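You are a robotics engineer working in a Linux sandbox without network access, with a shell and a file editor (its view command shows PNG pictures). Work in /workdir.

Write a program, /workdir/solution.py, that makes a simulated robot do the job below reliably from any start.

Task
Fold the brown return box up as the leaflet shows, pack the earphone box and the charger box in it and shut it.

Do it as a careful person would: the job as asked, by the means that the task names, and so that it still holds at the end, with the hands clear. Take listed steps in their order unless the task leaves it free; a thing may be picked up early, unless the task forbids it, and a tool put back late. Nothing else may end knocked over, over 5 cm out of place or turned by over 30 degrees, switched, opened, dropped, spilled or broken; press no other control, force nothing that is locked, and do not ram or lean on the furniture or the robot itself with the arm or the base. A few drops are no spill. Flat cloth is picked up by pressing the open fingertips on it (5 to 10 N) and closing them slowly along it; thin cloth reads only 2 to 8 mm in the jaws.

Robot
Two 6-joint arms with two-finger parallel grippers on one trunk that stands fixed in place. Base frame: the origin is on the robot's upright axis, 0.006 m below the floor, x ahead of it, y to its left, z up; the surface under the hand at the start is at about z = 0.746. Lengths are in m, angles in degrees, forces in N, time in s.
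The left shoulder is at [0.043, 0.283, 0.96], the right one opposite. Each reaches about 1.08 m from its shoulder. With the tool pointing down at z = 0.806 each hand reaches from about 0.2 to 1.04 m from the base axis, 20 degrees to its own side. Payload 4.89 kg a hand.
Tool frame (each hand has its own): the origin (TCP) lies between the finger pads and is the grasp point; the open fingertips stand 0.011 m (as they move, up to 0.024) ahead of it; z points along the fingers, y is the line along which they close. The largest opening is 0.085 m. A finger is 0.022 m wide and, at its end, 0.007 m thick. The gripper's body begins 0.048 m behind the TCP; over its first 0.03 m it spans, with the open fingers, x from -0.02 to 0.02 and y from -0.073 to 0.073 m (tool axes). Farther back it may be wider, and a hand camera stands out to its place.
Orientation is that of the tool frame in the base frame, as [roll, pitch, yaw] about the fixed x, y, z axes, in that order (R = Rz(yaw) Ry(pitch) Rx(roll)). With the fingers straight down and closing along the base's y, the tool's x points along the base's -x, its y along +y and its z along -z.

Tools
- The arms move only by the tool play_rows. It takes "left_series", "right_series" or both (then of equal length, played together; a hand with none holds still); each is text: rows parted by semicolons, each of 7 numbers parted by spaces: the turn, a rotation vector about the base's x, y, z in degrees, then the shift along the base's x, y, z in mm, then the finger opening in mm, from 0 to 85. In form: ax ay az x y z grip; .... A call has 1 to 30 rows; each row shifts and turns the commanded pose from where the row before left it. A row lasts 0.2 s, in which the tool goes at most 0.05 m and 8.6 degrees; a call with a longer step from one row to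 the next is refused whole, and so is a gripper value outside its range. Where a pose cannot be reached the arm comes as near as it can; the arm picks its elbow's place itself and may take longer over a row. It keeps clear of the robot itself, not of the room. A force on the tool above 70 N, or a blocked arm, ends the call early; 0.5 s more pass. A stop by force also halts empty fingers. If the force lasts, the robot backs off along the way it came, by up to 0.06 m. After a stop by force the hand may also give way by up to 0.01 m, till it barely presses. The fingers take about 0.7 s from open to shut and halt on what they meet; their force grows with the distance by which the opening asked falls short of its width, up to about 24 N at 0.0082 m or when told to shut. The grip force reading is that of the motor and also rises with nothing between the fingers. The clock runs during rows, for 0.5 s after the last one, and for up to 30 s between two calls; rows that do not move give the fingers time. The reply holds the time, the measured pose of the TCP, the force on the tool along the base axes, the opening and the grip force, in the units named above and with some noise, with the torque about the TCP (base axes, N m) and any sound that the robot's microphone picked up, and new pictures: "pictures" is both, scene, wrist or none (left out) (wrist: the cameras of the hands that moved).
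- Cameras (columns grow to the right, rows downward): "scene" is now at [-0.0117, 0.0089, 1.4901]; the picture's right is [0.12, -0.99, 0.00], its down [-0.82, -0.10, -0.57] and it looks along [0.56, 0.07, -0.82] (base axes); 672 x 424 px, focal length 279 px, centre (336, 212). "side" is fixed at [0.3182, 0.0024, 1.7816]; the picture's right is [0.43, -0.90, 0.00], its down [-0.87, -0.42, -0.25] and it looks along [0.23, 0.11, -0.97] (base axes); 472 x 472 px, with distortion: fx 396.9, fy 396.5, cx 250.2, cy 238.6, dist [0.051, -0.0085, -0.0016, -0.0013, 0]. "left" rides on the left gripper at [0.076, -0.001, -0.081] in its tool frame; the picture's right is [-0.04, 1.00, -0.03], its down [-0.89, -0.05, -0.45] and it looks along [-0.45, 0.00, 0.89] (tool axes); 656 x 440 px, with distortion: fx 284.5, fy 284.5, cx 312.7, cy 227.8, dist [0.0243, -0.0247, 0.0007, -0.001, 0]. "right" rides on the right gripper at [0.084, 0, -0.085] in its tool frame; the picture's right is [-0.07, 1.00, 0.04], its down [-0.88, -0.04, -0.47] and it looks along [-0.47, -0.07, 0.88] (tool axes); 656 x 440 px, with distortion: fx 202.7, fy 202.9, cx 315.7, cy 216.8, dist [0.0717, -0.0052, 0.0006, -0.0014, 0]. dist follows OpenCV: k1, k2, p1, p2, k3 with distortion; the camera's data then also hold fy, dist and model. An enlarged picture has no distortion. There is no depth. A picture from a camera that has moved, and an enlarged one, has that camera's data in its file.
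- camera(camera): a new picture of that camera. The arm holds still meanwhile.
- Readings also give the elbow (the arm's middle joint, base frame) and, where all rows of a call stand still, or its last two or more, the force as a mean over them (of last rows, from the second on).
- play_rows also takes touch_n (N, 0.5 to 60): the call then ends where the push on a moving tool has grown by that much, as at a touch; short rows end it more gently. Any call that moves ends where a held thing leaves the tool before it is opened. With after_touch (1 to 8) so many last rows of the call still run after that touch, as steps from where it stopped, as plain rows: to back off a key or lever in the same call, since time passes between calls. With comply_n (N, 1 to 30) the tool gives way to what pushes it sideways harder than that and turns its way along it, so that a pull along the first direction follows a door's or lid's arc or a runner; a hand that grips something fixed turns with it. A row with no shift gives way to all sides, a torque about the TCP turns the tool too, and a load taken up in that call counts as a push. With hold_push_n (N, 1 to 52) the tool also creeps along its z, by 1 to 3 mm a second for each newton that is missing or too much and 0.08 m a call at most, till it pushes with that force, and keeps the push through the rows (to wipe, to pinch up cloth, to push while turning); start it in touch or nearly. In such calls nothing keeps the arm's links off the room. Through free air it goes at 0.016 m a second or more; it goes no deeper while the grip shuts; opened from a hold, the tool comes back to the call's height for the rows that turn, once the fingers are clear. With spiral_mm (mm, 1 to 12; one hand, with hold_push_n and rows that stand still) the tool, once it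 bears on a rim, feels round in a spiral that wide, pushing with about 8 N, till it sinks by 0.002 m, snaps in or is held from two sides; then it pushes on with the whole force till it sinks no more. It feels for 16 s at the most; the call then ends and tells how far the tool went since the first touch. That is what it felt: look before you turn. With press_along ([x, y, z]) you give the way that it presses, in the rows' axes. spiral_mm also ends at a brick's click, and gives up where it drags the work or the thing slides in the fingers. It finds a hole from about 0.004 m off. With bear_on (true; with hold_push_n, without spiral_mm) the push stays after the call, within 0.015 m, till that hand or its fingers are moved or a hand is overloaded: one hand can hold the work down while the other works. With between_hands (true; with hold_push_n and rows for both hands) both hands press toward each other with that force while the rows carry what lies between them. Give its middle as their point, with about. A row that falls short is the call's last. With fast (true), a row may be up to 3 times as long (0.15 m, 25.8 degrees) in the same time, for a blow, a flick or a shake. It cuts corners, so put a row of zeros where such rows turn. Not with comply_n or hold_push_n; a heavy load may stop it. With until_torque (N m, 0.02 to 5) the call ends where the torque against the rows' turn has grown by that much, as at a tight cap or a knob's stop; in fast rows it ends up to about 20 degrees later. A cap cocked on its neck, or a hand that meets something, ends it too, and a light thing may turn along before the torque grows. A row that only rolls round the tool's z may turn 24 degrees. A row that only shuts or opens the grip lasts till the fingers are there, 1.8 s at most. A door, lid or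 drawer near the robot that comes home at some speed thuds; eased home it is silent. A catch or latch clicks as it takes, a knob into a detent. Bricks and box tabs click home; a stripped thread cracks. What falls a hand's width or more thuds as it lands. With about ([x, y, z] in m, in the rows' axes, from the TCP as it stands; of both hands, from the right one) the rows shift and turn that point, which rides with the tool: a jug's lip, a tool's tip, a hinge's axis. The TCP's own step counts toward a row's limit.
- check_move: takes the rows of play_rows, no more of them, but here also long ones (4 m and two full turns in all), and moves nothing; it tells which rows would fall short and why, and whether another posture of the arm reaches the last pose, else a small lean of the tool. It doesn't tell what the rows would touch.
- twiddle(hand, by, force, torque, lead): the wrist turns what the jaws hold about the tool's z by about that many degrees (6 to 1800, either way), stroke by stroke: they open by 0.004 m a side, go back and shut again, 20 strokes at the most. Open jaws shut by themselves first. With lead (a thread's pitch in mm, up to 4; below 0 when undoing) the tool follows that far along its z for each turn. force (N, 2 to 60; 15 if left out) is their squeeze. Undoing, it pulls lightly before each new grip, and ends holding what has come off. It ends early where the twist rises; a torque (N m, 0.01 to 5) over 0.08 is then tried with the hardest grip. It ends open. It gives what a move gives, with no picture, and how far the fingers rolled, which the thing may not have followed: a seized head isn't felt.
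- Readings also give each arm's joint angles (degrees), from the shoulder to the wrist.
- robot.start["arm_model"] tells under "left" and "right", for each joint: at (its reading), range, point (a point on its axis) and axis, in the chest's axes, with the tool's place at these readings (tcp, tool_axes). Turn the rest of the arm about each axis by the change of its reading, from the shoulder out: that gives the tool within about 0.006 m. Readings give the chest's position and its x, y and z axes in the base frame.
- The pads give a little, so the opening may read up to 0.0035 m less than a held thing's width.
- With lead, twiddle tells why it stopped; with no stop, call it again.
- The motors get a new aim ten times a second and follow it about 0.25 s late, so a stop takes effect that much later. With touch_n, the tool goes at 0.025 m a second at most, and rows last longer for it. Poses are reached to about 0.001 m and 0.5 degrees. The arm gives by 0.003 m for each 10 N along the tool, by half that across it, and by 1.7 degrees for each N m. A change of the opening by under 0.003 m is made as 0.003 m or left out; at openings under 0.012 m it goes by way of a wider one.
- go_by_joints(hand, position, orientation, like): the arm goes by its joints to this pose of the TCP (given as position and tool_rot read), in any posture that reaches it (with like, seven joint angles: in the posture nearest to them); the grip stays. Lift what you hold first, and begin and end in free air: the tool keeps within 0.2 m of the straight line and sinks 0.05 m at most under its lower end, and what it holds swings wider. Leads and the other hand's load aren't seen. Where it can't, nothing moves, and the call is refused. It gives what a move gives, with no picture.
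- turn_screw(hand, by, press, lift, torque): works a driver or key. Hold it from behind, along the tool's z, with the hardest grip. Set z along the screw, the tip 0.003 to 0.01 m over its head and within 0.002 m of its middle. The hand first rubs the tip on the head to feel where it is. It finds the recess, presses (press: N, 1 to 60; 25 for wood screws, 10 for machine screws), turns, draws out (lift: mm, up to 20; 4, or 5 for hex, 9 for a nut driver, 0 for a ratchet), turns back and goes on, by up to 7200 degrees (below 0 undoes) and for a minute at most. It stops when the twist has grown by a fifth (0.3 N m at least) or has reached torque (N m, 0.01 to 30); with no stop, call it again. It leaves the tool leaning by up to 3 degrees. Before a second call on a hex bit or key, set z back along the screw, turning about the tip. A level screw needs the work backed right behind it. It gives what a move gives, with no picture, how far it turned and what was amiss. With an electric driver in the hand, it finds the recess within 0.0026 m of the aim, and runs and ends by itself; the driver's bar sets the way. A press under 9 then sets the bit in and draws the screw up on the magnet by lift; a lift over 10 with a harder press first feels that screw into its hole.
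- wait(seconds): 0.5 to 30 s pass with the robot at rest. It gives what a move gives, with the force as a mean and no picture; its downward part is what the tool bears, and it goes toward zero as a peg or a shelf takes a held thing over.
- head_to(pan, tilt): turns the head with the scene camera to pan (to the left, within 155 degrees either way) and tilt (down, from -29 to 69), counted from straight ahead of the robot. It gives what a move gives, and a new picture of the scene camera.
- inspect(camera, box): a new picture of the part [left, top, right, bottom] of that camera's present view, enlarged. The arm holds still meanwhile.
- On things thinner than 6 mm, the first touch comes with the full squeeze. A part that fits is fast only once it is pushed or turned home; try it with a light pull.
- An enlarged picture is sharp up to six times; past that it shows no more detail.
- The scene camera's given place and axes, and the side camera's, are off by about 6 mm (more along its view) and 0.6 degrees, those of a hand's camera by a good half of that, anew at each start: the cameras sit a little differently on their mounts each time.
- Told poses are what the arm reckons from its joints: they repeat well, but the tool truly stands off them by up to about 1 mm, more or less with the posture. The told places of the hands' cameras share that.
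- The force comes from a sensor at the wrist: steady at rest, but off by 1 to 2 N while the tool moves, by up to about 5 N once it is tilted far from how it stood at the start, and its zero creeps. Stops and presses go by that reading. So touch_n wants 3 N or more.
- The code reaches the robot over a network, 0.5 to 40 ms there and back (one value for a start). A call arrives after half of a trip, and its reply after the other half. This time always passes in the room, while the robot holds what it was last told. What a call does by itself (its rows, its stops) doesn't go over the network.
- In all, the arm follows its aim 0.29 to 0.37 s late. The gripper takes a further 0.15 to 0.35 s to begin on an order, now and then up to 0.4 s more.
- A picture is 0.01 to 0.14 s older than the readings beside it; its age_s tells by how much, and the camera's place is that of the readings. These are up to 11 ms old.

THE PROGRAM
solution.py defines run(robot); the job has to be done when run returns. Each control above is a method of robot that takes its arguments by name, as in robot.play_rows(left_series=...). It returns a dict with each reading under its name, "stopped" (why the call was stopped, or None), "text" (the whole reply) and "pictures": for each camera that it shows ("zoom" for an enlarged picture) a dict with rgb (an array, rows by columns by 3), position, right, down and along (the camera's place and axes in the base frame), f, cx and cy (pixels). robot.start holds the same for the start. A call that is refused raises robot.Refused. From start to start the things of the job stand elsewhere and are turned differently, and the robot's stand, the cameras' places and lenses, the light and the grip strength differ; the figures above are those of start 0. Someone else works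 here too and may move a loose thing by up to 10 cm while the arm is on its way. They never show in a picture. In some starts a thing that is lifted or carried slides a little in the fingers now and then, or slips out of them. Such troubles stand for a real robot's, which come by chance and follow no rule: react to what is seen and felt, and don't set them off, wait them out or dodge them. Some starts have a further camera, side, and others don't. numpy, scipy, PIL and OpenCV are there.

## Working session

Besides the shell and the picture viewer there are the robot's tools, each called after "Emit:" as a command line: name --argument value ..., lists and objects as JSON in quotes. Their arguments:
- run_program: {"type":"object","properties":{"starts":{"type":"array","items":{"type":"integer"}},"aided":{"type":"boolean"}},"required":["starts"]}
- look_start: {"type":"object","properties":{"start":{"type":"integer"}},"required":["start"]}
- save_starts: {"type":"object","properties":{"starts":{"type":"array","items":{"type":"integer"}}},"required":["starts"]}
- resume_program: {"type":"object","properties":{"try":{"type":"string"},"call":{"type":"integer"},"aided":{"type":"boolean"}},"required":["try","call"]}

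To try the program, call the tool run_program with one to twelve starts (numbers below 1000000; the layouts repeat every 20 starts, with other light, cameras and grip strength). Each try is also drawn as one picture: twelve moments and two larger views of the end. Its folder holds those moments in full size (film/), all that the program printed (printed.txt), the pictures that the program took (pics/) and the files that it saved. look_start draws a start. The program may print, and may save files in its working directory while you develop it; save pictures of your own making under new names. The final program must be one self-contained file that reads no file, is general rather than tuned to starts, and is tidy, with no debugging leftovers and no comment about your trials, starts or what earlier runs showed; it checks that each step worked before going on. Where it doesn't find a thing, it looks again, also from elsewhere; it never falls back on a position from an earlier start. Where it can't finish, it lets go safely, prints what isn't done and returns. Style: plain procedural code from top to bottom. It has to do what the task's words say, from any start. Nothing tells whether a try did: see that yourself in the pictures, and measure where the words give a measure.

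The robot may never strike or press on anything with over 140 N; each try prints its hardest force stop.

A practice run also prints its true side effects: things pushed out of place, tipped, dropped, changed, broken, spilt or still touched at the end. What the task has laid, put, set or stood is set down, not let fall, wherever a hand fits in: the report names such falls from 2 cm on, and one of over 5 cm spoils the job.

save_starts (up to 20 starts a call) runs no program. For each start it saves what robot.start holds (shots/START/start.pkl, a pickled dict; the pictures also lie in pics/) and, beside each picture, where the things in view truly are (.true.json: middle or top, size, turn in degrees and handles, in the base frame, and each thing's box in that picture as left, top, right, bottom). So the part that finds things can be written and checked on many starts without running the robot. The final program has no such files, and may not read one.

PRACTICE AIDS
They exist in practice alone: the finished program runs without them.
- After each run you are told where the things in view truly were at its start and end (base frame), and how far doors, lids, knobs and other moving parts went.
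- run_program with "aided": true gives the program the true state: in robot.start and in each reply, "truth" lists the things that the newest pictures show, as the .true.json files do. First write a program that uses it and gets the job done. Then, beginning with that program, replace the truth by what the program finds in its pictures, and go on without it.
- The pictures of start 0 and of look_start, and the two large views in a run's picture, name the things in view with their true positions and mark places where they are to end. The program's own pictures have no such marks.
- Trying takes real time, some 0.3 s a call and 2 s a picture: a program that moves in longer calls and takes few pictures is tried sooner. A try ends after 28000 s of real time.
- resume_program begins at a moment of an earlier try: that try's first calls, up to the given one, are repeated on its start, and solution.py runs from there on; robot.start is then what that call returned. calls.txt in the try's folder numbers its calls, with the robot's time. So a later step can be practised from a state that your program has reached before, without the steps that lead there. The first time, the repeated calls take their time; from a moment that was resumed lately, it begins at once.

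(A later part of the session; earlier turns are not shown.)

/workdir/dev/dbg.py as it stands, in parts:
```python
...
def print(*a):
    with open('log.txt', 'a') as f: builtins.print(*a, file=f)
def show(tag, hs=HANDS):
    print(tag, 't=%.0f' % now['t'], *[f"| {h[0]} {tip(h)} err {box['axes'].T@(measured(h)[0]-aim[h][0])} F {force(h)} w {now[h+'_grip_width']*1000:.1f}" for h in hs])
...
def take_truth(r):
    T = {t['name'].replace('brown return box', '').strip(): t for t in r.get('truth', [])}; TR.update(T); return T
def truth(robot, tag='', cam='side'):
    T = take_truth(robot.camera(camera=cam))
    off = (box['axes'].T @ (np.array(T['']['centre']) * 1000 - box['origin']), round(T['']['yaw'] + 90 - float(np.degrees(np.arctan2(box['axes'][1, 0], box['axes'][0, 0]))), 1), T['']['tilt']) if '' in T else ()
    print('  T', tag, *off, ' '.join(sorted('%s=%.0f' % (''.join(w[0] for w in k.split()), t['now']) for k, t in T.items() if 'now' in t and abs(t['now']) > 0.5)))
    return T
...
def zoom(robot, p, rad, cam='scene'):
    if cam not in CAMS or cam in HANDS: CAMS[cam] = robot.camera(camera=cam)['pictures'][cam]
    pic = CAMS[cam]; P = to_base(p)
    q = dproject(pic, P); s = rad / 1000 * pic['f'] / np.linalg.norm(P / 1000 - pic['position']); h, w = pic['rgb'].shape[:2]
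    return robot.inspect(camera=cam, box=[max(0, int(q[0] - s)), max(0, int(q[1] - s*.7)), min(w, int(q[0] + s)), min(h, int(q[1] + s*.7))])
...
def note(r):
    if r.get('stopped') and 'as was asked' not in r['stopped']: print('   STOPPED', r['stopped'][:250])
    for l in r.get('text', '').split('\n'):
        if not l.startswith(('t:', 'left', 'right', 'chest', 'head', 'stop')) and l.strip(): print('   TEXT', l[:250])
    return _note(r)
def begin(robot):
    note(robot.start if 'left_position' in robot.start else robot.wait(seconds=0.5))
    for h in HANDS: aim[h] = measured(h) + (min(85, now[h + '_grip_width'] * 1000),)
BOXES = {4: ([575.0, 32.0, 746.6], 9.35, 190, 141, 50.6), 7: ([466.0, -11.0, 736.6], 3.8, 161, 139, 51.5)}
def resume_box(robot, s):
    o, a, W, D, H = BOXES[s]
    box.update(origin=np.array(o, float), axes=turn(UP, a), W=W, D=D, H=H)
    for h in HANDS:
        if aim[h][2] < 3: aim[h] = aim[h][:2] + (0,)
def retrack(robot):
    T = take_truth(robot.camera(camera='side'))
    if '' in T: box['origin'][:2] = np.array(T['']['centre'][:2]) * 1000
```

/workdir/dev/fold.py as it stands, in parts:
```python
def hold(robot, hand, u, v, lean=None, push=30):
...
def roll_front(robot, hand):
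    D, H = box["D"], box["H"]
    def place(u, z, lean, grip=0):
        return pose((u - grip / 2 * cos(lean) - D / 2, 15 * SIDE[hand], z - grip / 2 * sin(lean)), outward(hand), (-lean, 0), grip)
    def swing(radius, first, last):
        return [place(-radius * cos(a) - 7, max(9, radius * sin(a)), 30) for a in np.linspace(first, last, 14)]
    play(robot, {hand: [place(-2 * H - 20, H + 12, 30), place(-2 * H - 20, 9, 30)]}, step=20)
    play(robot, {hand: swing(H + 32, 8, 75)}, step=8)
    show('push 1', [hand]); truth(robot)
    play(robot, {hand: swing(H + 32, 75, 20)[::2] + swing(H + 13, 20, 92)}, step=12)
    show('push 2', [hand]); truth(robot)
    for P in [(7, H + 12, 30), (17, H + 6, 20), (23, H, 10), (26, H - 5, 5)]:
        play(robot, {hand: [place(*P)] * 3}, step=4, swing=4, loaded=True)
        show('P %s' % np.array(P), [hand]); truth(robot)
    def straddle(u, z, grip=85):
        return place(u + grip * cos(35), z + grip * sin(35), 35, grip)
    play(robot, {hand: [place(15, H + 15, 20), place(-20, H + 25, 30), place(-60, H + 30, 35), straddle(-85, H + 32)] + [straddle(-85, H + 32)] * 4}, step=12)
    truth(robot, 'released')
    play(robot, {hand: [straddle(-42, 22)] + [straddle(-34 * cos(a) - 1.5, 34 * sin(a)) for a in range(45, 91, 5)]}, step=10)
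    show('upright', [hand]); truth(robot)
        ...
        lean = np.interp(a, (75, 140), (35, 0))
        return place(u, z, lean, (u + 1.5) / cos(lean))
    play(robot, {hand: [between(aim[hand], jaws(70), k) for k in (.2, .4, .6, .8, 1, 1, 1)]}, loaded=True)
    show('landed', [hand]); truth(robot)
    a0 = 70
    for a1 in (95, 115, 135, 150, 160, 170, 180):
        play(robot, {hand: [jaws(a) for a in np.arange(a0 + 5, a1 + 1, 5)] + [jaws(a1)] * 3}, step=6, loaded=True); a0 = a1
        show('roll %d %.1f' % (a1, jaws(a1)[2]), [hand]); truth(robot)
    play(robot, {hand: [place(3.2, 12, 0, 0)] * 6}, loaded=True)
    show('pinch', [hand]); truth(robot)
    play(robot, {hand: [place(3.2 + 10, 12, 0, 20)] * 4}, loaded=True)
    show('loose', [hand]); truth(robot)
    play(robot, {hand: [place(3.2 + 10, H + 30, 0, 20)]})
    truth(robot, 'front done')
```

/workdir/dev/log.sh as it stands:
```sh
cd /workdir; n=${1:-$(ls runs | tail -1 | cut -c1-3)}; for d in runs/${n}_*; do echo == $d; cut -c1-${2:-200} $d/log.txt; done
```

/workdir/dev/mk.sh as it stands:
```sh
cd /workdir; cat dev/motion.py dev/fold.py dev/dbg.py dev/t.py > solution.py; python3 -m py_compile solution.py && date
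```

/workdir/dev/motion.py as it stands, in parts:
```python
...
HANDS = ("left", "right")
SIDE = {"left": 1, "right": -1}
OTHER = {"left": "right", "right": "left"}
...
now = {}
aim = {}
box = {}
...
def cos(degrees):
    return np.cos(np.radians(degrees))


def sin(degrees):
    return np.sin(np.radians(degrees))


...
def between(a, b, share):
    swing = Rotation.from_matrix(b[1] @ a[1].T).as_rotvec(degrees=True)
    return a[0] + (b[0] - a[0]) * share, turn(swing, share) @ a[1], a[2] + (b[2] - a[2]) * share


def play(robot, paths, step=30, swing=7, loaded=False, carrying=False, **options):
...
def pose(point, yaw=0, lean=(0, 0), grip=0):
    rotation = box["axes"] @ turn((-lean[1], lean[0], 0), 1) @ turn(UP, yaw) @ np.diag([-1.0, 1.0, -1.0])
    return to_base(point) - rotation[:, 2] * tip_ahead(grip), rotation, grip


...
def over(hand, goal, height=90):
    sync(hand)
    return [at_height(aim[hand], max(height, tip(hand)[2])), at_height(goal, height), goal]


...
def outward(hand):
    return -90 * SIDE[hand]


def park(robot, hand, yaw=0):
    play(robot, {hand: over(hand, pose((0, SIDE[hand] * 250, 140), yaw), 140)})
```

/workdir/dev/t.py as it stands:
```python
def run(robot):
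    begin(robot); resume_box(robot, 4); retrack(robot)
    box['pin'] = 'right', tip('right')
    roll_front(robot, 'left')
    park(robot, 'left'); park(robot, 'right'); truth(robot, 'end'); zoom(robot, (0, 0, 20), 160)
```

```bash
cd /workdir && sh dev/log.sh
```

```text
== runs/022_start4
   TEXT taken
push 1 t=188 | l [-98.8  13.9  79.8] err [ 0.  -1.2 -0.1] F [-2.2  1.8  0.5] w 0.0
  T  [0.  0.  1.4] -0.4 0 fw=52 iw=9 lbe=88 lfe=86 ls=86 rbe=85 rfe=87 rs=85 wt=41
push 2 t=195 | l [-75.2  15.5  63.9] err [0.1 0.6 0.3] F [-2.5  0.7  2.7] w 0.0
  T  [0.  0.  1.4] -0.4 0 fw=81 iw=6 lbe=88 lfe=88 ls=85 rbe=85 rfe=88 rs=85 wt=31
P [ 7.  62.6 30. ] t=196 | l [-64.4  15.2  62.9] err [-0.9  0.3  0.2] F [-4.1  1.3  1.7] w 0.0
  T  [0.  0.  1.4] -0.4 0 fw=91 iw=6 lbe=88 lfe=92 ls=85 rbe=85 rfe=92 rs=85 wt=32
P [17.  56.6 20. ] t=198 | l [-55.6  15.3  58.7] err [-2.   0.4  2.1] F [-8.3  2.6  6.8] w 0.0
  T  [0.  0.  1.4] -0.4 0 fw=92 iw=10 lbe=88 lfe=116 ls=84 rbe=85 rfe=119 rs=84 wt=57
P [23.  50.6 10. ] t=200 | l [-49.6  15.1  54.8] err [-2.   0.1  4.3] F [-7.7  0.6 11.4] w 0.0
  T  [0.  0.  1.4] -0.4 0 fw=93 iw=9 lbe=88 lfe=124 ls=84 rbe=85 rfe=126 rs=84 wt=73
P [26.  45.6  5. ] t=201 | l [-49.5  15.1  54.6] err [-4.8  0.2  9. ] F [-16.4   2.6  23. ] w 0.0
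  T  [ 1.  -0.2  1.4] -0.4 0 fw=93 iw=8 lbe=88 lfe=124 ls=84 rbe=85 rfe=127 rs=84 wt=74
  T released [ 1.  -0.2  1.4] -0.4 0 fw=52 iw=4 lbe=88 lfe=86 ls=84 rbe=85 rfe=87 rs=84 wt=39
upright t=209 | l [-37.5  14.9  58.6] err [-0.3 -0.1  0.2] F [-3.5  0.6  1.8] w 85.2
  T  [ 1.  -0.2  1.4] -0.4 0 fw=86 iw=4 lbe=88 lfe=89 ls=84 rbe=85 rfe=89 rs=84 wt=39
landed t=212 | l [-52.1  15.3  53.2] err [-2.1  0.4 -1.7] F [-6.1  1.5  0.4] w 60.0
  T  [ 1.  -0.2  2.4] -0.4 1 bw=1 fw=78 iw=7 lbe=88 lfe=88 ls=84 rbe=85 rfe=88 rs=84 wt=48
roll 95 53.1 t=214 | l [-50.2  15.3  46.1] err [-2.1  0.4  6. ] F [-8.8  3.6 14.6] w 58.0
  T  [ 1.  -0.2  1.4] -0.4 0 fw=80 iw=9 lbe=88 lfe=88 ls=84 rbe=85 rfe=88 rs=84 wt=58
roll 115 46.6 t=216 | l [-52.4  15.1  39.1] err [-2.5  0.2  9.3] F [-9.9  5.3 23.3] w 55.2
  T  [ 1.  -0.2  1.4] -0.4 0 fw=77 iw=14 lbe=88 lfe=88 ls=84 rbe=85 rfe=88 rs=84 wt=68
roll 135 37.6 t=218 | l [-52.9  15.2  33.5] err [ 0.5  0.2 10.9] F [-4.2  3.6 25.4] w 54.8
  T  [ 1.  -0.2  1.4] -0.4 0 fw=78 iw=21 lbe=88 lfe=88 ls=84 rbe=85 rfe=88 rs=85 wt=71
roll 150 29.4 t=220 | l [-56.   15.2  30.1] err [ 1.8  0.3 13.3] F [-4.9  4.7 31.5] w 54.4
  T  [ 1.  -0.2  1.4] -0.4 0 fw=76 iw=28 lbe=88 lfe=88 ls=85 rbe=85 rfe=88 rs=85 wt=71
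roll 160 23.1 t=222 | l [-61.2  15.   25.2] err [-0.2  0.2 11.6] F [-9.3  4.8 29.8] w 52.8
  T  [ 1.  -0.2  1.4] -0.4 0 fw=71 iw=58 lbe=88 lfe=87 ls=86 rbe=85 rfe=87 rs=86 wt=52
roll 170 16.3 t=223 | l [-62.1  15.   24.3] err [ 2.   0.3 12.4] F [-1.6  4.3 30.3] w 52.0
  T  [ 1.  -0.2  1.4] -0.4 0 fw=70 iw=65 lbe=88 lfe=87 ls=86 rbe=85 rfe=87 rs=86 wt=47
roll 180 9.3 t=225 | l [-62.9  14.9  23.7] err [ 4.6  0.1 12.4] F [ 3.6  6.9 28.1] w 50.8
  T  [ 1.  -0.2  1.4] -0.4 0 fw=70 iw=76 lbe=88 lfe=87 ls=86 rbe=85 rfe=87 rs=86 wt=37
pinch t=227 | l [-63.4  14.9  23.8] err [ 4.1  0.1 11.8] F [ 2.5  7.1 27.9] w 50.8
  T  [ 1.  -0.2  1.4] -0.4 0 fw=69 iw=78 lbe=88 lfe=87 ls=86 rbe=85 rfe=87 rs=86 wt=36
loose t=229 | l [-64.2  14.8  23.7] err [ 3.2  0.  11.7] F [ 1.3  3.9 26.7] w 49.2
  T  [ 1.  -0.2  1.4] -0.4 0 fw=69 iw=90 lbe=88 lfe=87 ls=86 rbe=85 rfe=87 rs=86 wt=24
  T front done [ 2.  -0.3 22.4] 0.6 17 bw=18 fw=46 iw=94 lbe=88 lfe=84 ls=86 rbe=84 rfe=84 rs=86 wt=24
   STOPPED stopped in row 6 (left hand): the held thing left the tool; the commanded pose is now the measured one
  T end [-27.    2.4   1.4] 0.6 0 bw=10 fw=24 iw=51 lbe=87 lfe=82 ls=85 rbe=84 rfe=83 rs=85 wt=32
```

```bash
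cd /workdir
python3 - <<'E'
s=open('dev/fold.py').read()
s=s.replace("swing(H + 13, 20, 92)","swing(H + 30, 20, 92)")
a=s.index("    for P in [(7, H + 12, 30)"); b=s.index("    play(robot, {hand: [place(3.2, 12, 0, 0)] * 6}")
s=s[:a]+'''    for P in [(12, H + 28, 30), (23, H + 15, 22), (27, H + 2, 15), (26, H - 9, 10)]:
        play(robot, {hand: [place(*P)] * 3}, step=5, swing=4, loaded=True)
        show('P %s' % np.array(P), [hand]); truth(robot)
    def straddle(u, z, grip=85):
        return place(u + grip * cos(46), z + grip * sin(46), 46, grip)
    play(robot, {hand: [place(25, H + 15, 20), place(0, H + 35, 30), place(-60, H + 30, 40), straddle(-100, 80)] + [straddle(-100, 80)] * 4}, step=12)
    truth(robot, 'released')
    play(robot, {hand: [straddle(-45, 22)] + [straddle((12 - H) * cos(a) - 2, (H - 12) * sin(a)) for a in range(40, 91, 5)]}, step=10)
    show('upright', [hand]); truth(robot)
    def jaws(a):
        radius = np.interp(a, (140, 155), (H - 15, H - 6))
        u = 4.5 + radius * sin(a) - 1.3 * cos(a)
        z = H + 4.5 + radius * cos(a) + 1.3 * sin(a)
        lean = np.interp(a, (65, 130, 160), (46, 15, 0))
        return place(u, max(z, 14), lean, (u + 2) / cos(lean))
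    play(robot, {hand: [between(aim[hand], jaws(60), k) for k in (.2, .4, .6, .8, 1, 1, 1)]}, loaded=True)
    show('landed', [hand]); truth(robot)
    a0 = 60
    for a1 in (80, 100, 120, 140, 155, 165, 175):
        play(robot, {hand: [jaws(a) for a in np.arange(a0 + 5, a1 + 1, 5)] + [jaws(a1)] * 3}, step=6, loaded=True); a0 = a1
        show('roll %d %.1f' % (a1, jaws(a1)[2]), [hand]); truth(robot)
'''+s[b:].replace(", 12, 0,",", 14, 0,")
open('dev/fold.py','w').write(s)
s=open('dev/dbg.py').read()
s=s.replace("""def resume_box(robot, s):
    o, a, W, D, H = BOXES[s]""","""def resume_box(robot):
    size = take_truth(robot.camera(camera='side'))['']['size']
    o, a, W, D, H = min(BOXES.values(), key=lambda b: abs(b[2] - size[0] * 1000) + abs(b[3] - size[1] * 1000))""")
s=s.replace("('t:', 'left',","('t:', 'taken', 'left',")
open('dev/dbg.py','w').write(s)
E
sed -i 's/resume_box(robot, 4)/resume_box(robot)/' dev/t.py; sh dev/mk.sh
```

```text
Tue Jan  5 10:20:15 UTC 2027
```

Emit:
resume_program --try "runs/020_start4" --call 80 --aided true

```text
start 4: the program ran to its end; ended at 240 s after 47 calls; force stops 0; side effects: none; picture: runs/023_start4/film.png
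truly, at the start (base frame, m): brown return box middle [0.575, 0.032, 0.748], turned -81.0 degrees; earphone box middle [0.455, 0.371, 0.755], turned -97.0 degrees; brown return box inside top [0.576, 0.032, 0.749], turned -81.0 degrees; charger box middle [0.57, -0.204, 0.756], turned -42.0 degrees; brown return box right side middle [0.594, -0.087, 0.748], turned to 0.0 degrees (shut 90.0, open 0.0); brown return box right front ear middle [0.497, -0.103, 0.748], turned to -0.0 degrees (shut 90.0, open 0.0); brown return box right back ear middle [0.688, -0.071, 0.748], turned to 0.0 degrees (shut 90.0, open 0.0); brown return box left side middle [0.555, 0.15, 0.748], turned to 0.0 degrees (shut 90.0, open 0.0); brown return box left front ear middle [0.457, 0.134, 0.748], turned to -0.0 degrees (shut 90.0, open 0.0); brown return box left back ear middle [0.649, 0.166, 0.748], turned to 0.0 degrees (shut 90.0, open 0.0); brown return box front wall middle [0.48, 0.016, 0.748], turned to -0.0 degrees (shut 90.0, open 0.0); brown return box wall top middle [0.452, 0.011, 0.748], turned to -0.0 degrees (shut 90.0, open 0.0); brown return box inner wall middle [0.424, 0.007, 0.748], turned to -0.0 degrees (shut 90.0, open 0.0); brown return box right lid wing middle [0.779, -0.045, 0.748], turned to 0.0 degrees (shut 90.0, open 0.0); brown return box back wall middle [0.669, 0.047, 0.748], turned to -0.0 degrees (shut 90.0, open 0.0); brown return box left lid wing middle [0.743, 0.171, 0.748], turned to 0.0 degrees (shut 90.0, open 0.0)
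truly, at the end (base frame, m): brown return box middle [0.576, 0.032, 0.748], turned -81.0 degrees; earphone box middle [0.455, 0.371, 0.755], turned -97.0 degrees; brown return box inside top [0.578, 0.032, 0.75], turned -81.0 degrees; charger box middle [0.57, -0.204, 0.756], turned -42.0 degrees; brown return box right side middle [0.592, -0.064, 0.773], turned to 85.3 degrees (shut 90.0, open 0.0); brown return box left side middle [0.56, 0.127, 0.773], turned to 85.6 degrees (shut 90.0, open 0.0); brown return box right back ear middle [0.656, -0.025, 0.775], turned to 84.7 degrees (shut 90.0, open 0.0); brown return box right front ear middle [0.519, -0.044, 0.776], turned to 87.3 degrees (shut 90.0, open 0.0); brown return box left back ear middle [0.632, 0.111, 0.775], turned to 87.8 degrees (shut 90.0, open 0.0); brown return box left front ear middle [0.497, 0.085, 0.775], turned to 85.6 degrees (shut 90.0, open 0.0); brown return box inner wall middle [0.499, 0.019, 0.803], turned to 70.5 degrees (shut 90.0, open 0.0); brown return box right lid wing middle [0.781, -0.045, 0.748], turned to 0.0 degrees (shut 90.0, open 0.0); brown return box left lid wing middle [0.745, 0.171, 0.748], turned to 0.0 degrees (shut 90.0, open 0.0); brown return box wall top middle [0.476, 0.015, 0.791], turned to 36.7 degrees (shut 90.0, open 0.0); brown return box front wall middle [0.491, 0.018, 0.768], turned to 51.7 degrees (shut 90.0, open 0.0); brown return box back wall middle [0.671, 0.047, 0.748], turned to 0.1 degrees (shut 90.0, open 0.0)
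truly, parts that move: brown return box right side turns from 90 (shut) to 0 (open) degrees: 0 at the start, 0 to 90.9 on the way, 85.3 at the end; brown return box right front ear turns from 90 (shut) to 0 (open) degrees: -0 at the start, -0 to 94.8 on the way, 87.3 at the end; brown return box right back ear turns from 90 (shut) to 0 (open) degrees: 0 at the start, 0 to 84.8 on the way, 84.7 at the end; brown return box left side turns from 90 (shut) to 0 (open) degrees: 0 at the start, 0 to 90.9 on the way, 85.6 at the end; brown return box left front ear turns from 90 (shut) to 0 (open) degrees: -0 at the start, -0 to 94.9 on the way, 85.6 at the end; brown return box left back ear turns from 90 (shut) to 0 (open) degrees: 0 at the start, 0 to 87.9 on the way, 87.8 at the end; brown return box front wall turns from 90 (shut) to 0 (open) degrees: -0 at the start, -0 to 90.6 on the way, 51.7 at the end; brown return box wall top turns from 90 (shut) to 0 (open) degrees: -0 at the start, -0 to 96.6 on the way, 36.7 at the end
```

```bash
cd /workdir && sh dev/log.sh
```

```text
== runs/023_start4
push 1 t=188 | l [-98.8  13.9  79.8] err [ 0.  -1.2 -0.1] F [-2.2  1.8  0.5] w 0.0
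  T  [0.  0.  1.4] -0.4 0 fw=52 iw=9 lbe=88 lfe=86 ls=86 rbe=85 rfe=87 rs=85 wt=41
push 2 t=194 | l [-74.4  15.3  80.6] err [ 0.3  0.4 -0. ] F [-2.  -0.9  0.8] w 0.0
  T  [0.  0.  1.4] -0.4 0 fw=72 iw=7 lbe=88 lfe=87 ls=85 rbe=85 rfe=87 rs=85 wt=37
P [12.  78.6 30. ] t=196 | l [-58.3  15.1  78.8] err [0.  0.2 0.1] F [-1.6  1.1  1.2] w 0.0
  T  [0.  0.  1.4] -0.4 0 fw=83 iw=8 lbe=88 lfe=89 ls=85 rbe=85 rfe=89 rs=85 wt=38
P [23.  65.6 22. ] t=198 | l [-47.5  15.6  67.4] err [-0.1  0.6  1.7] F [-0.9  0.   5.1] w 0.0
  T  [0.  0.  1.4] -0.4 0 fw=91 iw=11 lbe=88 lfe=93 ls=85 rbe=85 rfe=93 rs=85 wt=48
P [27.  52.6 15. ] t=200 | l [-43.   15.6  55.3] err [0.4 0.5 2.7] F [-0.   0.3  6.8] w 0.0
  T  [0.  0.  1.4] -0.4 0 fw=90 iw=14 lbe=88 lfe=95 ls=87 rbe=85 rfe=95 rs=87 wt=74
P [26.  41.6 10. ] t=201 | l [-43.   15.6  45.4] err [1.4 0.6 3.8] F [0.4 2.  8.8] w 0.0
  T  [0.  0.  1.4] -0.4 0 fw=91 iw=15 lbe=88 lfe=94 ls=90 rbe=85 rfe=94 rs=90 wt=97
  T released [0.  0.  1.4] -0.4 0 fw=49 iw=4 lbe=88 lfe=86 ls=86 rbe=85 rfe=87 rs=85 wt=48
upright t=210 | l [-43.7  14.7  69.5] err [-0.6 -0.3  0.4] F [-3.   0.3  1.5] w 85.2
  T  [0.  0.  1.4] -0.4 0 fw=86 iw=4 lbe=88 lfe=89 ls=85 rbe=85 rfe=89 rs=85 wt=48
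landed t=212 | l [-58.2  14.8  56.8] err [-3.7 -0.1  2.2] F [-11.5   2.6   8. ] w 61.2
  T  [0.  0.  1.4] -0.4 0 fw=74 iw=7 lbe=88 lfe=87 ls=85 rbe=85 rfe=87 rs=85 wt=65
roll 80 53.1 t=214 | l [-58.1  14.8  53. ] err [-5.8 -0.2  7.4] F [-16.3   1.9  20.5] w 59.2
  T  [0.  0.  1.4] -0.4 0 fw=72 iw=9 lbe=88 lfe=87 ls=85 rbe=85 rfe=87 rs=85 wt=74
roll 100 47.9 t=216 | l [-56.8  14.7  47.1] err [-4.7 -0.3  8.9] F [-15.3   2.4  21.8] w 57.1
  T  [ 1.  -0.2  1.4] -0.4 0 fw=72 iw=12 lbe=88 lfe=87 ls=85 rbe=85 rfe=87 rs=85 wt=82
roll 120 40.4 t=218 | l [-56.3  14.9  40.4] err [-2.4 -0.2  8.9] F [-8.7  5.3 21.9] w 54.8
  T  [ 1.  -0.2  1.4] -0.4 0 fw=71 iw=19 lbe=88 lfe=88 ls=89 rbe=85 rfe=88 rs=89 wt=88
roll 140 30.8 t=220 | l [-55.4  14.7  30.8] err [ 2.1 -0.3  4.8] F [ 3.4  1.3 11. ] w 43.7
  T  [ 1.  -0.2  1.4] -0.4 0 fw=79 iw=111 lbe=88 lfe=89 ls=90 rbe=85 rfe=89 rs=90 wt=15
roll 155 26.6 t=222 | l [-56.4  14.6  16.1] err [ 3.1 -0.3  1.5] F [ 8.8 -1.7  2. ] w 31.6
  T  [0.  0.  1.4] -0.4 0 fw=89 iw=134 lbe=88 lfe=90 ls=91 rbe=85 rfe=90 rs=91 wt=10
   STOPPED stopped in row 4 (left hand): the held thing left the tool; the commanded pose is now the measured one
roll 165 19.3 t=224 | l [-63.   15.3  14. ] err [-0.2  0.3  0. ] F [ 2.5 -0.1  0.4] w 20.4
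  T  [0.  0.  1.4] -0.4 0 fw=89 iw=115 lbe=88 lfe=90 ls=90 rbe=85 rfe=90 rs=90 wt=49
roll 175 11.7 t=226 | l [-66.   15.1  14.1] err [0.5 0.1 0.1] F [ 3.1  1.  -1.1] w 12.0
  T  [0.  0.  1.4] -0.4 0 fw=90 iw=120 lbe=88 lfe=90 ls=90 rbe=85 rfe=90 rs=90 wt=55
pinch t=228 | l [-67.2  15.1  13.8] err [ 0.3  0.1 -0.2] F [ 3.7 -1.1  0.3] w 9.2
  T  [0.  0.  1.4] -0.4 0 fw=91 iw=122 lbe=88 lfe=90 ls=90 rbe=85 rfe=90 rs=90 wt=58
loose t=230 | l [-67.2  15.2  14.6] err [-0.   0.2  0.6] F [ 2.1 -0.   0.3] w 19.9
  T  [0.  0.  1.4] -0.4 0 fw=90 iw=113 lbe=88 lfe=90 ls=90 rbe=85 rfe=90 rs=90 wt=58
  T front done [0.  0.  1.4] -0.4 0 fw=52 iw=70 lbe=88 lfe=86 ls=86 rbe=85 rfe=87 rs=85 wt=37
  T end [0.  0.  1.4] -0.4 0 fw=52 iw=70 lbe=88 lfe=86 ls=86 rbe=85 rfe=87 rs=85 wt=37
```

```bash
cd /workdir && head -3 runs/023_start4/calls.txt; tail -14 runs/023_start4/calls.txt; cat > dev/t.py <<'E'
def run(robot):
    begin(robot); resume_box(robot); retrack(robot)
    D, H = box['D'], box['H']
    hand = 'left'
    def place(u, z, lean, grip=0):
        return pose((u - grip / 2 * cos(lean) - D / 2, 15 * SIDE[hand], z - grip / 2 * sin(lean)), outward(hand), (-lean, 0), grip)
    show('start'); truth(robot)
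    other = OTHER[hand]; s = SIDE[other]
    top = lambda z: pose((5 - D / 2, s * (box["W"] / 2 - 35), z), outward(other), (0, 26 * s))
    play(robot, {other: over(other, top(H + 22), H + 40)})
    play(robot, {other: [top(H)]}, step=2, touch_n=4)
    show('touch'); truth(robot)
    for push in (8, 12, 16, 20, 25, 30, 35, 40):
        play(robot, {other: [aim[other]] * 5}, hold_push_n=push, press_along=[0, 0, -1], loaded=True)
        show('press'); truth(robot)
    play(robot, {other: [top(H + 40)]})
    play(robot, {hand: [place(3.2 + 11, 14, 0, 22)] * 4 + [place(3.2 + 11, H + 30, 0, 22)]})
    truth(robot, 'front done')
    park(robot, 'left'); park(robot, 'right'); truth(robot, 'end'); zoom(robot, (0, 0, 20), 160)
E
sh dev/mk.sh
```

```text
1 2.2 s play_rows
2 6.8 s play_rows
3 8.6 s play_rows
114 224.4 s camera
115 226.0 s play_rows
116 226.0 s camera
117 228.4 s play_rows
118 228.4 s camera
119 230.2 s play_rows
120 230.2 s camera
121 231.4 s play_rows
122 231.4 s camera
123 235.6 s play_rows
124 240.2 s play_rows
125 240.2 s camera
126 240.2 s camera
127 240.2 s inspect
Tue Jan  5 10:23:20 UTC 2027
```

Emit:
resume_program --try "runs/023_start4" --call 118 --aided true

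```text
start 4: the program ran to its end; ended at 254 s after 31 calls; force stops 1, the hardest at 88 N; side effects: return box front is still touched; return box inner is still touched; picture: runs/024_start4/film.png
truly, at the start (base frame, m): brown return box middle [0.575, 0.032, 0.748], turned -81.0 degrees; earphone box middle [0.455, 0.371, 0.755], turned -97.0 degrees; brown return box inside top [0.576, 0.032, 0.749], turned -81.0 degrees; charger box middle [0.57, -0.204, 0.756], turned -42.0 degrees; brown return box right side middle [0.594, -0.087, 0.748], turned to 0.0 degrees (shut 90.0, open 0.0); brown return box right front ear middle [0.497, -0.103, 0.748], turned to -0.0 degrees (shut 90.0, open 0.0); brown return box right back ear middle [0.688, -0.071, 0.748], turned to 0.0 degrees (shut 90.0, open 0.0); brown return box left side middle [0.555, 0.15, 0.748], turned to 0.0 degrees (shut 90.0, open 0.0); brown return box left front ear middle [0.457, 0.134, 0.748], turned to -0.0 degrees (shut 90.0, open 0.0); brown return box left back ear middle [0.649, 0.166, 0.748], turned to 0.0 degrees (shut 90.0, open 0.0); brown return box front wall middle [0.48, 0.016, 0.748], turned to -0.0 degrees (shut 90.0, open 0.0); brown return box wall top middle [0.452, 0.011, 0.748], turned to -0.0 degrees (shut 90.0, open 0.0); brown return box inner wall middle [0.424, 0.007, 0.748], turned to -0.0 degrees (shut 90.0, open 0.0); brown return box right lid wing middle [0.779, -0.045, 0.748], turned to 0.0 degrees (shut 90.0, open 0.0); brown return box back wall middle [0.669, 0.047, 0.748], turned to -0.0 degrees (shut 90.0, open 0.0); brown return box left lid wing middle [0.743, 0.171, 0.748], turned to 0.0 degrees (shut 90.0, open 0.0)
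truly, at the end (base frame, m): brown return box middle [0.57, 0.105, 0.834], turned -60.0 degrees; earphone box middle [0.455, 0.371, 0.755], turned -97.0 degrees; brown return box inside top [0.572, 0.106, 0.836], turned -60.0 degrees; charger box middle [0.57, -0.204, 0.756], turned -42.0 degrees; brown return box left front ear middle [0.494, 0.112, 0.893], turned to 89.7 degrees (shut 90.0, open 0.0); brown return box wall top middle [0.532, 0.054, 0.891], turned to 58.1 degrees (shut 90.0, open 0.0); brown return box inner wall middle [0.529, 0.063, 0.87], turned to 117.0 degrees (shut 90.0, open 0.0); brown return box front wall middle [0.521, 0.06, 0.867], turned to 90.2 degrees (shut 90.0, open 0.0); brown return box left side middle [0.534, 0.174, 0.896], turned to 88.8 degrees (shut 90.0, open 0.0); brown return box right front ear middle [0.553, 0.011, 0.842], turned to 89.7 degrees (shut 90.0, open 0.0); brown return box left back ear middle [0.604, 0.19, 0.875], turned to 87.2 degrees (shut 90.0, open 0.0); brown return box right side middle [0.623, 0.023, 0.819], turned to 88.0 degrees (shut 90.0, open 0.0); brown return box back wall middle [0.649, 0.158, 0.821], turned to -0.7 degrees (shut 90.0, open 0.0); brown return box right back ear middle [0.668, 0.083, 0.821], turned to 83.7 degrees (shut 90.0, open 0.0); brown return box lid middle [0.723, 0.209, 0.807], turned to -0.1 degrees (shut 90.0, open 0.0); brown return box left lid wing middle [0.675, 0.297, 0.85], turned to 0.0 degrees (shut 90.0, open 0.0)
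truly, parts that move: brown return box right side turns from 90 (shut) to 0 (open) degrees: 0 at the start, 0 to 90.9 on the way, 88 at the end; brown return box right front ear turns from 90 (shut) to 0 (open) degrees: -0 at the start, -0 to 94.8 on the way, 89.7 at the end; brown return box right back ear turns from 90 (shut) to 0 (open) degrees: 0 at the start, 0 to 84.8 on the way, 83.7 at the end; brown return box left side turns from 90 (shut) to 0 (open) degrees: 0 at the start, 0 to 90.9 on the way, 88.8 at the end; brown return box left front ear turns from 90 (shut) to 0 (open) degrees: -0 at the start, -0 to 94.9 on the way, 89.7 at the end; brown return box left back ear turns from 90 (shut) to 0 (open) degrees: 0 at the start, 0 to 87.9 on the way, 87.2 at the end; brown return box front wall turns from 90 (shut) to 0 (open) degrees: -0 at the start, -0 to 90.6 on the way, 90.2 at the end; brown return box wall top turns from 90 (shut) to 0 (open) degrees: -0 at the start, -0 to 96.6 on the way, 58.1 at the end
```

```bash
cd /workdir && sh dev/log.sh
```

```text
== runs/024_start4
start t=228 | l [-67.3  15.1  13.6] err [0. 0. 0.] F [ 3.7 -0.9  0. ] w 9.2 | r [56.8  0.3  6.9] err [0. 0. 0.] F [ 1.   0.1 29.7] w 0.0
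  T  [0.  0.  1.4] -0.4 0 fw=91 iw=121 lbe=88 lfe=90 ls=90 rbe=85 rfe=90 rs=90 wt=58
touch t=232 | l [-67.3  15.1  13.6] err [0. 0. 0.] F [ 0.7  0.5 -0.1] w 9.2 | r [-68.8 -59.8  60.1] err [0. 0. 0.] F [0.4 0.6 2.4] w 0.0
  T  [0.  0.  1.4] -0.4 0 fw=90 iw=121 lbe=88 lfe=90 ls=91 rbe=85 rfe=90 rs=90 wt=59
press t=234 | l [-67.4  15.   13.6] err [-0.1  0.   0. ] F [ 0.6  0.4 -0.4] w 9.2 | r [-68.7 -59.7  59.3] err [ 0.   0.  -0.8] F [1.7 1.3 6.4] w 0.0
  T  [0.  0.  1.4] -0.4 0 fw=90 iw=120 lbe=88 lfe=90 ls=91 rbe=85 rfe=90 rs=90 wt=59
press t=235 | l [-67.3  15.1  13.6] err [-0.1  0.1  0. ] F [ 0.9  1.4 -0.3] w 9.2 | r [-68.7 -59.9  58.9] err [-0.  -0.2 -1.2] F [ 0.9  1.1 10.9] w 0.0
  T  [0.  0.  1.4] -0.4 0 fw=90 iw=120 lbe=88 lfe=90 ls=91 rbe=85 rfe=90 rs=90 wt=60
press t=237 | l [-67.3  15.1  13.5] err [-0.1  0.1 -0.1] F [ 1.4 -0.   0.1] w 9.2 | r [-68.8 -59.9  58.8] err [-0.1 -0.2 -1.3] F [ 0.1  1.2 14.4] w 0.0
  T  [0.  0.  1.4] -0.4 0 fw=90 iw=120 lbe=88 lfe=90 ls=91 rbe=85 rfe=90 rs=90 wt=60
press t=238 | l [-67.3  15.1  13.5] err [-0.1  0.1 -0.1] F [ 0.7 -0.2 -0.6] w 9.2 | r [-68.7 -60.   58.7] err [-0.  -0.3 -1.4] F [-2.5 -1.3 21.4] w 0.0
  T  [0.  0.  1.4] 0.6 0 fw=90 iw=119 lbe=88 lfe=90 ls=91 rbe=85 rfe=90 rs=90 wt=60
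press t=240 | l [-67.3  15.   13.5] err [-0.1  0.1 -0.1] F [ 1.1 -1.3 -0.1] w 9.2 | r [-68.7 -60.   58.5] err [-0.  -0.3 -1.6] F [-3.8 -1.3 26.9] w 0.0
  T  [0.  0.  1.4] 0.6 0 fw=90 iw=119 lbe=88 lfe=90 ls=91 rbe=85 rfe=90 rs=90 wt=61
press t=241 | l [-67.3  15.   13.4] err [-0.1  0.1 -0.2] F [ 2.1 -0.   0.3] w 9.2 | r [-68.6 -60.   58.4] err [-0.  -0.3 -1.7] F [-4.2 -0.9 31.1] w 0.0
  T  [0.  0.  1.4] 0.6 0 fw=90 iw=118 lbe=88 lfe=90 ls=91 rbe=85 rfe=90 rs=91 wt=62
press t=243 | l [-67.3  14.9  13.3] err [-0.1  0.1 -0.3] F [ 2.5  0.5 -0.3] w 9.2 | r [-68.5 -59.8  58.4] err [ 0.1 -0.1 -1.7] F [-5.  -1.4 33.8] w 0.0
  T  [0.  0.  1.4] 0.6 0 fw=90 iw=117 lbe=88 lfe=90 ls=91 rbe=85 rfe=90 rs=91 wt=63
press t=245 | l [-67.3  15.   13.3] err [-0.1  0.1 -0.3] F [2.  1.8 0. ] w 9.2 | r [-68.4 -59.9  58.2] err [ 0.2 -0.2 -1.9] F [-5.5  1.8 38.2] w 0.0
  T  [0.  0.  1.4] 0.6 0 fw=90 iw=116 lbe=88 lfe=90 ls=91 rbe=85 rfe=90 rs=91 wt=64
  T front done [-6.1  6.1 55.4] -4.4 25 bw=1 fw=89 iw=105 l=1 lbe=88 lfe=90 ls=90 rbe=84 rfe=90 rlw=1 rs=90 wt=58
   STOPPED stopped in row 9 (right hand): the force on the tool passed its limit at 88 N (the readings are from after the stop); the commanded pose is now the measured one
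   STOPPED stopped in row 4 (left hand): the held thing left the tool; the commanded pose is now the measured one
  T end [ 5.9 73.  87.4] 20.6 25 bw=-1 fw=90 iw=117 lbe=87 lfe=90 ls=89 rbe=84 rfe=90 rlw=2 rs=88 wt=58
```

```bash
cd /workdir && cat > dev/t.py <<'E'
def run(robot):
    begin(robot); resume_box(robot); retrack(robot)
    D, H = box['D'], box['H']
    hand = 'left'
    def place(u, z, lean, grip=0):
        return pose((u - grip / 2 * cos(lean) - D / 2, 15 * SIDE[hand], z - grip / 2 * sin(lean)), outward(hand), (-lean, 0), grip)
    play(robot, {hand: [place(13, 14, 0, 15)] * 4 + [place(9, 14, 0, 10.7)] * 4})
    show('start'); truth(robot)
    other = OTHER[hand]; s = SIDE[other]
    top = lambda z: pose((5 - D / 2, s * (box["W"] / 2 - 35), z), outward(other), (0, 26 * s))
    play(robot, {other: over(other, top(H + 22), H + 40)})
    play(robot, {other: [top(H + 16)]})
    play(robot, {other: [top(H)]}, step=2, touch_n=4)
    show('touch'); truth(robot)
    for push in (8, 12, 16, 20, 25, 30, 35, 40):
        play(robot, {other: [aim[other]] * 5}, hold_push_n=push, press_along=[0, 0, -1], loaded=True)
        show('press'); truth(robot)
    play(robot, {other: [top(H + 40)]})
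    hold(robot, 'right', D / 2 - 12, 0)
    play(robot, {hand: [place(3.2 + 11, 14, 0, 22)] * 4}); truth(robot)
    play(robot, {hand: [place(3.2 + 40, 14, 0, 80)] * 4 + [place(3.2 + 40, H + 30, 0, 80)]})
    truth(robot, 'front done')
    park(robot, 'left'); park(robot, 'right'); truth(robot, 'end'); zoom(robot, (0, 0, 20), 160)
E
sh dev/mk.sh
```

```text
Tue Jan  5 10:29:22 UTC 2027
```

Emit:
resume_program --try "runs/023_start4" --call 118 --aided true

```text
start 4: the program ran to its end; ended at 268 s after 37 calls; force stops 0; side effects: none; picture: runs/025_start4/film.png
truly, at the start (base frame, m): brown return box middle [0.575, 0.032, 0.748], turned -81.0 degrees; earphone box middle [0.455, 0.371, 0.755], turned -97.0 degrees; brown return box inside top [0.576, 0.032, 0.749], turned -81.0 degrees; charger box middle [0.57, -0.204, 0.756], turned -42.0 degrees; brown return box right side middle [0.594, -0.087, 0.748], turned to 0.0 degrees (shut 90.0, open 0.0); brown return box right front ear middle [0.497, -0.103, 0.748], turned to -0.0 degrees (shut 90.0, open 0.0); brown return box right back ear middle [0.688, -0.071, 0.748], turned to 0.0 degrees (shut 90.0, open 0.0); brown return box left side middle [0.555, 0.15, 0.748], turned to 0.0 degrees (shut 90.0, open 0.0); brown return box left front ear middle [0.457, 0.134, 0.748], turned to -0.0 degrees (shut 90.0, open 0.0); brown return box left back ear middle [0.649, 0.166, 0.748], turned to 0.0 degrees (shut 90.0, open 0.0); brown return box front wall middle [0.48, 0.016, 0.748], turned to -0.0 degrees (shut 90.0, open 0.0); brown return box wall top middle [0.452, 0.011, 0.748], turned to -0.0 degrees (shut 90.0, open 0.0); brown return box inner wall middle [0.424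, 0.007, 0.748], turned to -0.0 degrees (shut 90.0, open 0.0); brown return box right lid wing middle [0.779, -0.045, 0.748], turned to 0.0 degrees (shut 90.0, open 0.0); brown return box back wall middle [0.669, 0.047, 0.748], turned to -0.0 degrees (shut 90.0, open 0.0); brown return box left lid wing middle [0.743, 0.171, 0.748], turned to 0.0 degrees (shut 90.0, open 0.0)
truly, at the end (base frame, m): brown return box middle [0.577, 0.032, 0.748], turned -81.0 degrees; earphone box middle [0.455, 0.371, 0.755], turned -97.0 degrees; brown return box inside top [0.578, 0.032, 0.75], turned -81.0 degrees; charger box middle [0.57, -0.204, 0.756], turned -42.0 degrees; brown return box right side middle [0.592, -0.062, 0.773], turned to 89.9 degrees (shut 90.0, open 0.0); brown return box left side middle [0.561, 0.126, 0.773], turned to 90.3 degrees (shut 90.0, open 0.0); brown return box right back ear middle [0.656, -0.023, 0.773], turned to 84.7 degrees (shut 90.0, open 0.0); brown return box right front ear middle [0.521, -0.041, 0.773], turned to 89.6 degrees (shut 90.0, open 0.0); brown return box left back ear middle [0.633, 0.109, 0.773], turned to 87.9 degrees (shut 90.0, open 0.0); brown return box left front ear middle [0.5, 0.083, 0.773], turned to 89.6 degrees (shut 90.0, open 0.0); brown return box wall top middle [0.51, 0.021, 0.799], turned to 78.9 degrees (shut 90.0, open 0.0); brown return box right lid wing middle [0.781, -0.045, 0.748], turned to 0.0 degrees (shut 90.0, open 0.0); brown return box inner wall middle [0.514, 0.022, 0.775], turned to 100.1 degrees (shut 90.0, open 0.0); brown return box left lid wing middle [0.745, 0.171, 0.748], turned to -0.0 degrees (shut 90.0, open 0.0); brown return box front wall middle [0.507, 0.02, 0.773],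 turned to 89.6 degrees (shut 90.0, open 0.0); brown return box back wall middle [0.671, 0.048, 0.748], turned to -0.0 degrees (shut 90.0, open 0.0)
truly, parts that move: brown return box right side turns from 90 (shut) to 0 (open) degrees: 0 at the start, 0 to 90.5 on the way, 89.9 at the end; brown return box right front ear turns from 90 (shut) to 0 (open) degrees: -0 at the start, -0 to 89.6 on the way, 89.6 at the end; brown return box right back ear turns from 90 (shut) to 0 (open) degrees: 0 at the start, 0 to 84.7 on the way, 84.7 at the end; brown return box left side turns from 90 (shut) to 0 (open) degrees: 0 at the start, 0 to 90.5 on the way, 90.3 at the end; brown return box left front ear turns from 90 (shut) to 0 (open) degrees: -0 at the start, -0 to 90 on the way, 89.6 at the end; brown return box left back ear turns from 90 (shut) to 0 (open) degrees: 0 at the start, 0 to 87.9 on the way, 87.9 at the end; brown return box front wall turns from 90 (shut) to 0 (open) degrees: -0 at the start, -0 to 90.6 on the way, 89.6 at the end; brown return box wall top turns from 90 (shut) to 0 (open) degrees: -0 at the start, -0 to 80.4 on the way, 78.9 at the end
```

```bash
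cd /workdir && sh dev/log.sh
```

```text
== runs/025_start4
start t=231 | l [-67.2  15.   14. ] err [-0.6  0.1  0. ] F [ 1.5 -0.8  0. ] w 9.2 | r [56.8  0.3  6.9] err [0. 0. 0.] F [ 1.2 -0.1 29.9] w 0.0
  T  [0.  0.  1.4] -0.4 0 fw=90 iw=120 lbe=88 lfe=90 ls=90 rbe=85 rs=90 wt=60
touch t=235 | l [-66.9  15.2  13.9] err [-0.3  0.2 -0.1] F [ 0.5  0.2 -0.4] w 9.2 | r [-65.1 -60.2  60.5] err [0. 0. 0.] F [0.7 0.4 0.4] w 0.0
  T  [ 1.  -0.2  1.4] 0.6 0 fw=90 iw=119 lbe=88 lfe=90 ls=90 rbe=85 rs=90 wt=61
press t=237 | l [-66.9  15.2  13.9] err [-0.3  0.2 -0.1] F [ 1.2  0.2 -0.4] w 9.2 | r [-65.1 -60.2  60.1] err [ 0.   0.  -0.5] F [-1.3  0.4  7.6] w 0.0
  T  [ 1.  -0.2  1.4] 0.6 0 fw=90 iw=118 lbe=88 lfe=90 ls=90 rbe=85 rs=90 wt=61
press t=238 | l [-66.9  15.2  13.8] err [-0.3  0.2 -0.2] F [ 1.6 -0.2 -0.2] w 9.2 | r [-65.  -60.1  59.5] err [ 0.1  0.1 -1.1] F [-1.9  0.5 11.8] w 0.0
  T  [ 1.  -0.2  1.4] 0.6 0 fw=90 iw=114 lbe=88 lfe=90 ls=90 rbe=85 rs=90 wt=66
press t=240 | l [-67.   15.2  13.6] err [-0.3  0.2 -0.4] F [ 2.  -0.2 -0.3] w 9.6 | r [-64.6 -60.1  58.8] err [ 0.5  0.  -1.8] F [-2.8  0.5 15.8] w 0.0
  T  [ 1.  -0.2  1.4] 0.6 0 fw=90 iw=106 lbe=88 lfe=90 ls=90 rbe=85 rs=90 wt=74
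press t=242 | l [-67.   15.1  13.6] err [-0.4  0.1 -0.4] F [ 1.4 -0.1 -0.2] w 9.6 | r [-64.5 -60.   57.9] err [ 0.5  0.1 -2.7] F [-1.2  0.3 19. ] w 0.0
  T  [ 1.  -0.2  1.4] 0.6 0 fw=90 iw=102 lbe=88 lfe=90 ls=90 rbe=85 rs=90 wt=79
press t=243 | l [-67.   15.2  13.6] err [-0.3  0.2 -0.4] F [ 1.9 -0.5 -0.4] w 9.6 | r [-64.4 -60.   57.9] err [ 0.6  0.1 -2.7] F [-2.1  0.4 24. ] w 0.0
  T  [ 1.  -0.2  1.4] 0.6 0 fw=90 iw=101 lbe=88 lfe=90 ls=90 rbe=85 rs=90 wt=79
   TEXT heard: click, click
press t=245 | l [-66.9  15.1  13.6] err [-0.2  0.2 -0.4] F [ 2.8 -0.6 -0.4] w 9.6 | r [-64.1 -59.9  57.7] err [ 0.9  0.1 -2.9] F [-3.7  0.3 31.5] w 0.0
  T  [ 1.  -0.2  1.4] 0.6 0 fw=90 iw=100 lbe=88 lfe=90 ls=90 rbe=85 rs=90 wt=80
press t=246 | l [-66.9  15.1  13.6] err [-0.2  0.2 -0.4] F [ 3.2 -0.4 -0.5] w 9.6 | r [-64.1 -59.9  57.5] err [ 0.9  0.1 -3.1] F [-4.8  0.2 34. ] w 0.0
  T  [0.  0.  1.4] 0.6 0 fw=90 iw=100 lbe=88 lfe=90 ls=90 rbe=85 rs=90 wt=80
press t=248 | l [-66.9  15.1  13.5] err [-0.2  0.2 -0.5] F [ 3.2 -0.6 -0.2] w 10.0 | r [-64.  -59.9  57.4] err [ 1.   0.1 -3.2] F [-5.6  0.4 39. ] w 0.0
  T  [0.  0.  1.4] 0.6 0 fw=90 iw=100 lbe=88 lfe=90 ls=90 rbe=85 rs=90 wt=80
  T  [ 1.  -0.2  1.4] -0.4 0 fw=90 iw=100 lbe=88 lfe=90 ls=90 rbe=85 rs=90 wt=79
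  T front done [ 1.  -0.2  1.4] -0.4 0 fw=90 iw=100 lbe=88 lfe=90 ls=90 rbe=85 rs=90 wt=79
  T end [ 1.  -0.2  1.4] -0.4 0 fw=90 iw=100 lbe=88 lfe=90 ls=90 rbe=85 rs=90 wt=79
```

```bash
cd /workdir
python3 - <<'E'
s=open('dev/t.py').read()
s=s.replace("[place(13, 14, 0, 15)] * 4 + [place(9, 14, 0, 10.7)] * 4","[place(16, 14, 0, 18)] * 4 + [place(11.3, 14, 0, 13)] * 4")
s=s.replace("(8, 12, 16, 20, 25, 30, 35, 40)","(12, 20, 30)")
s=s.replace("    play(robot, {other: [top(H + 40)]})","""    play(robot, {other: [aim[other]] * 5}, hold_push_n=22, press_along=[0, 0, -1], loaded=True, bear_on=True)
    play(robot, {hand: [place(3.2, 14, 0, 0)] * 5}, loaded=True); show('pinch'); truth(robot); print([k for k in now if not k.startswith(HANDS)], now.get('heard'))
    play(robot, {hand: [place(13.2, 14, 0, 20)] * 5}, loaded=True); show('open'); truth(robot)
    play(robot, {other: [aim[other]] * 5}, hold_push_n=35, press_along=[0, 0, -1], loaded=True); show('press'); truth(robot)
    play(robot, {other: [top(H + 40)]})""")
open('dev/t.py','w').write(s)
E
sh dev/mk.sh
```

```text
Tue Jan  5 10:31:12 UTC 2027
```

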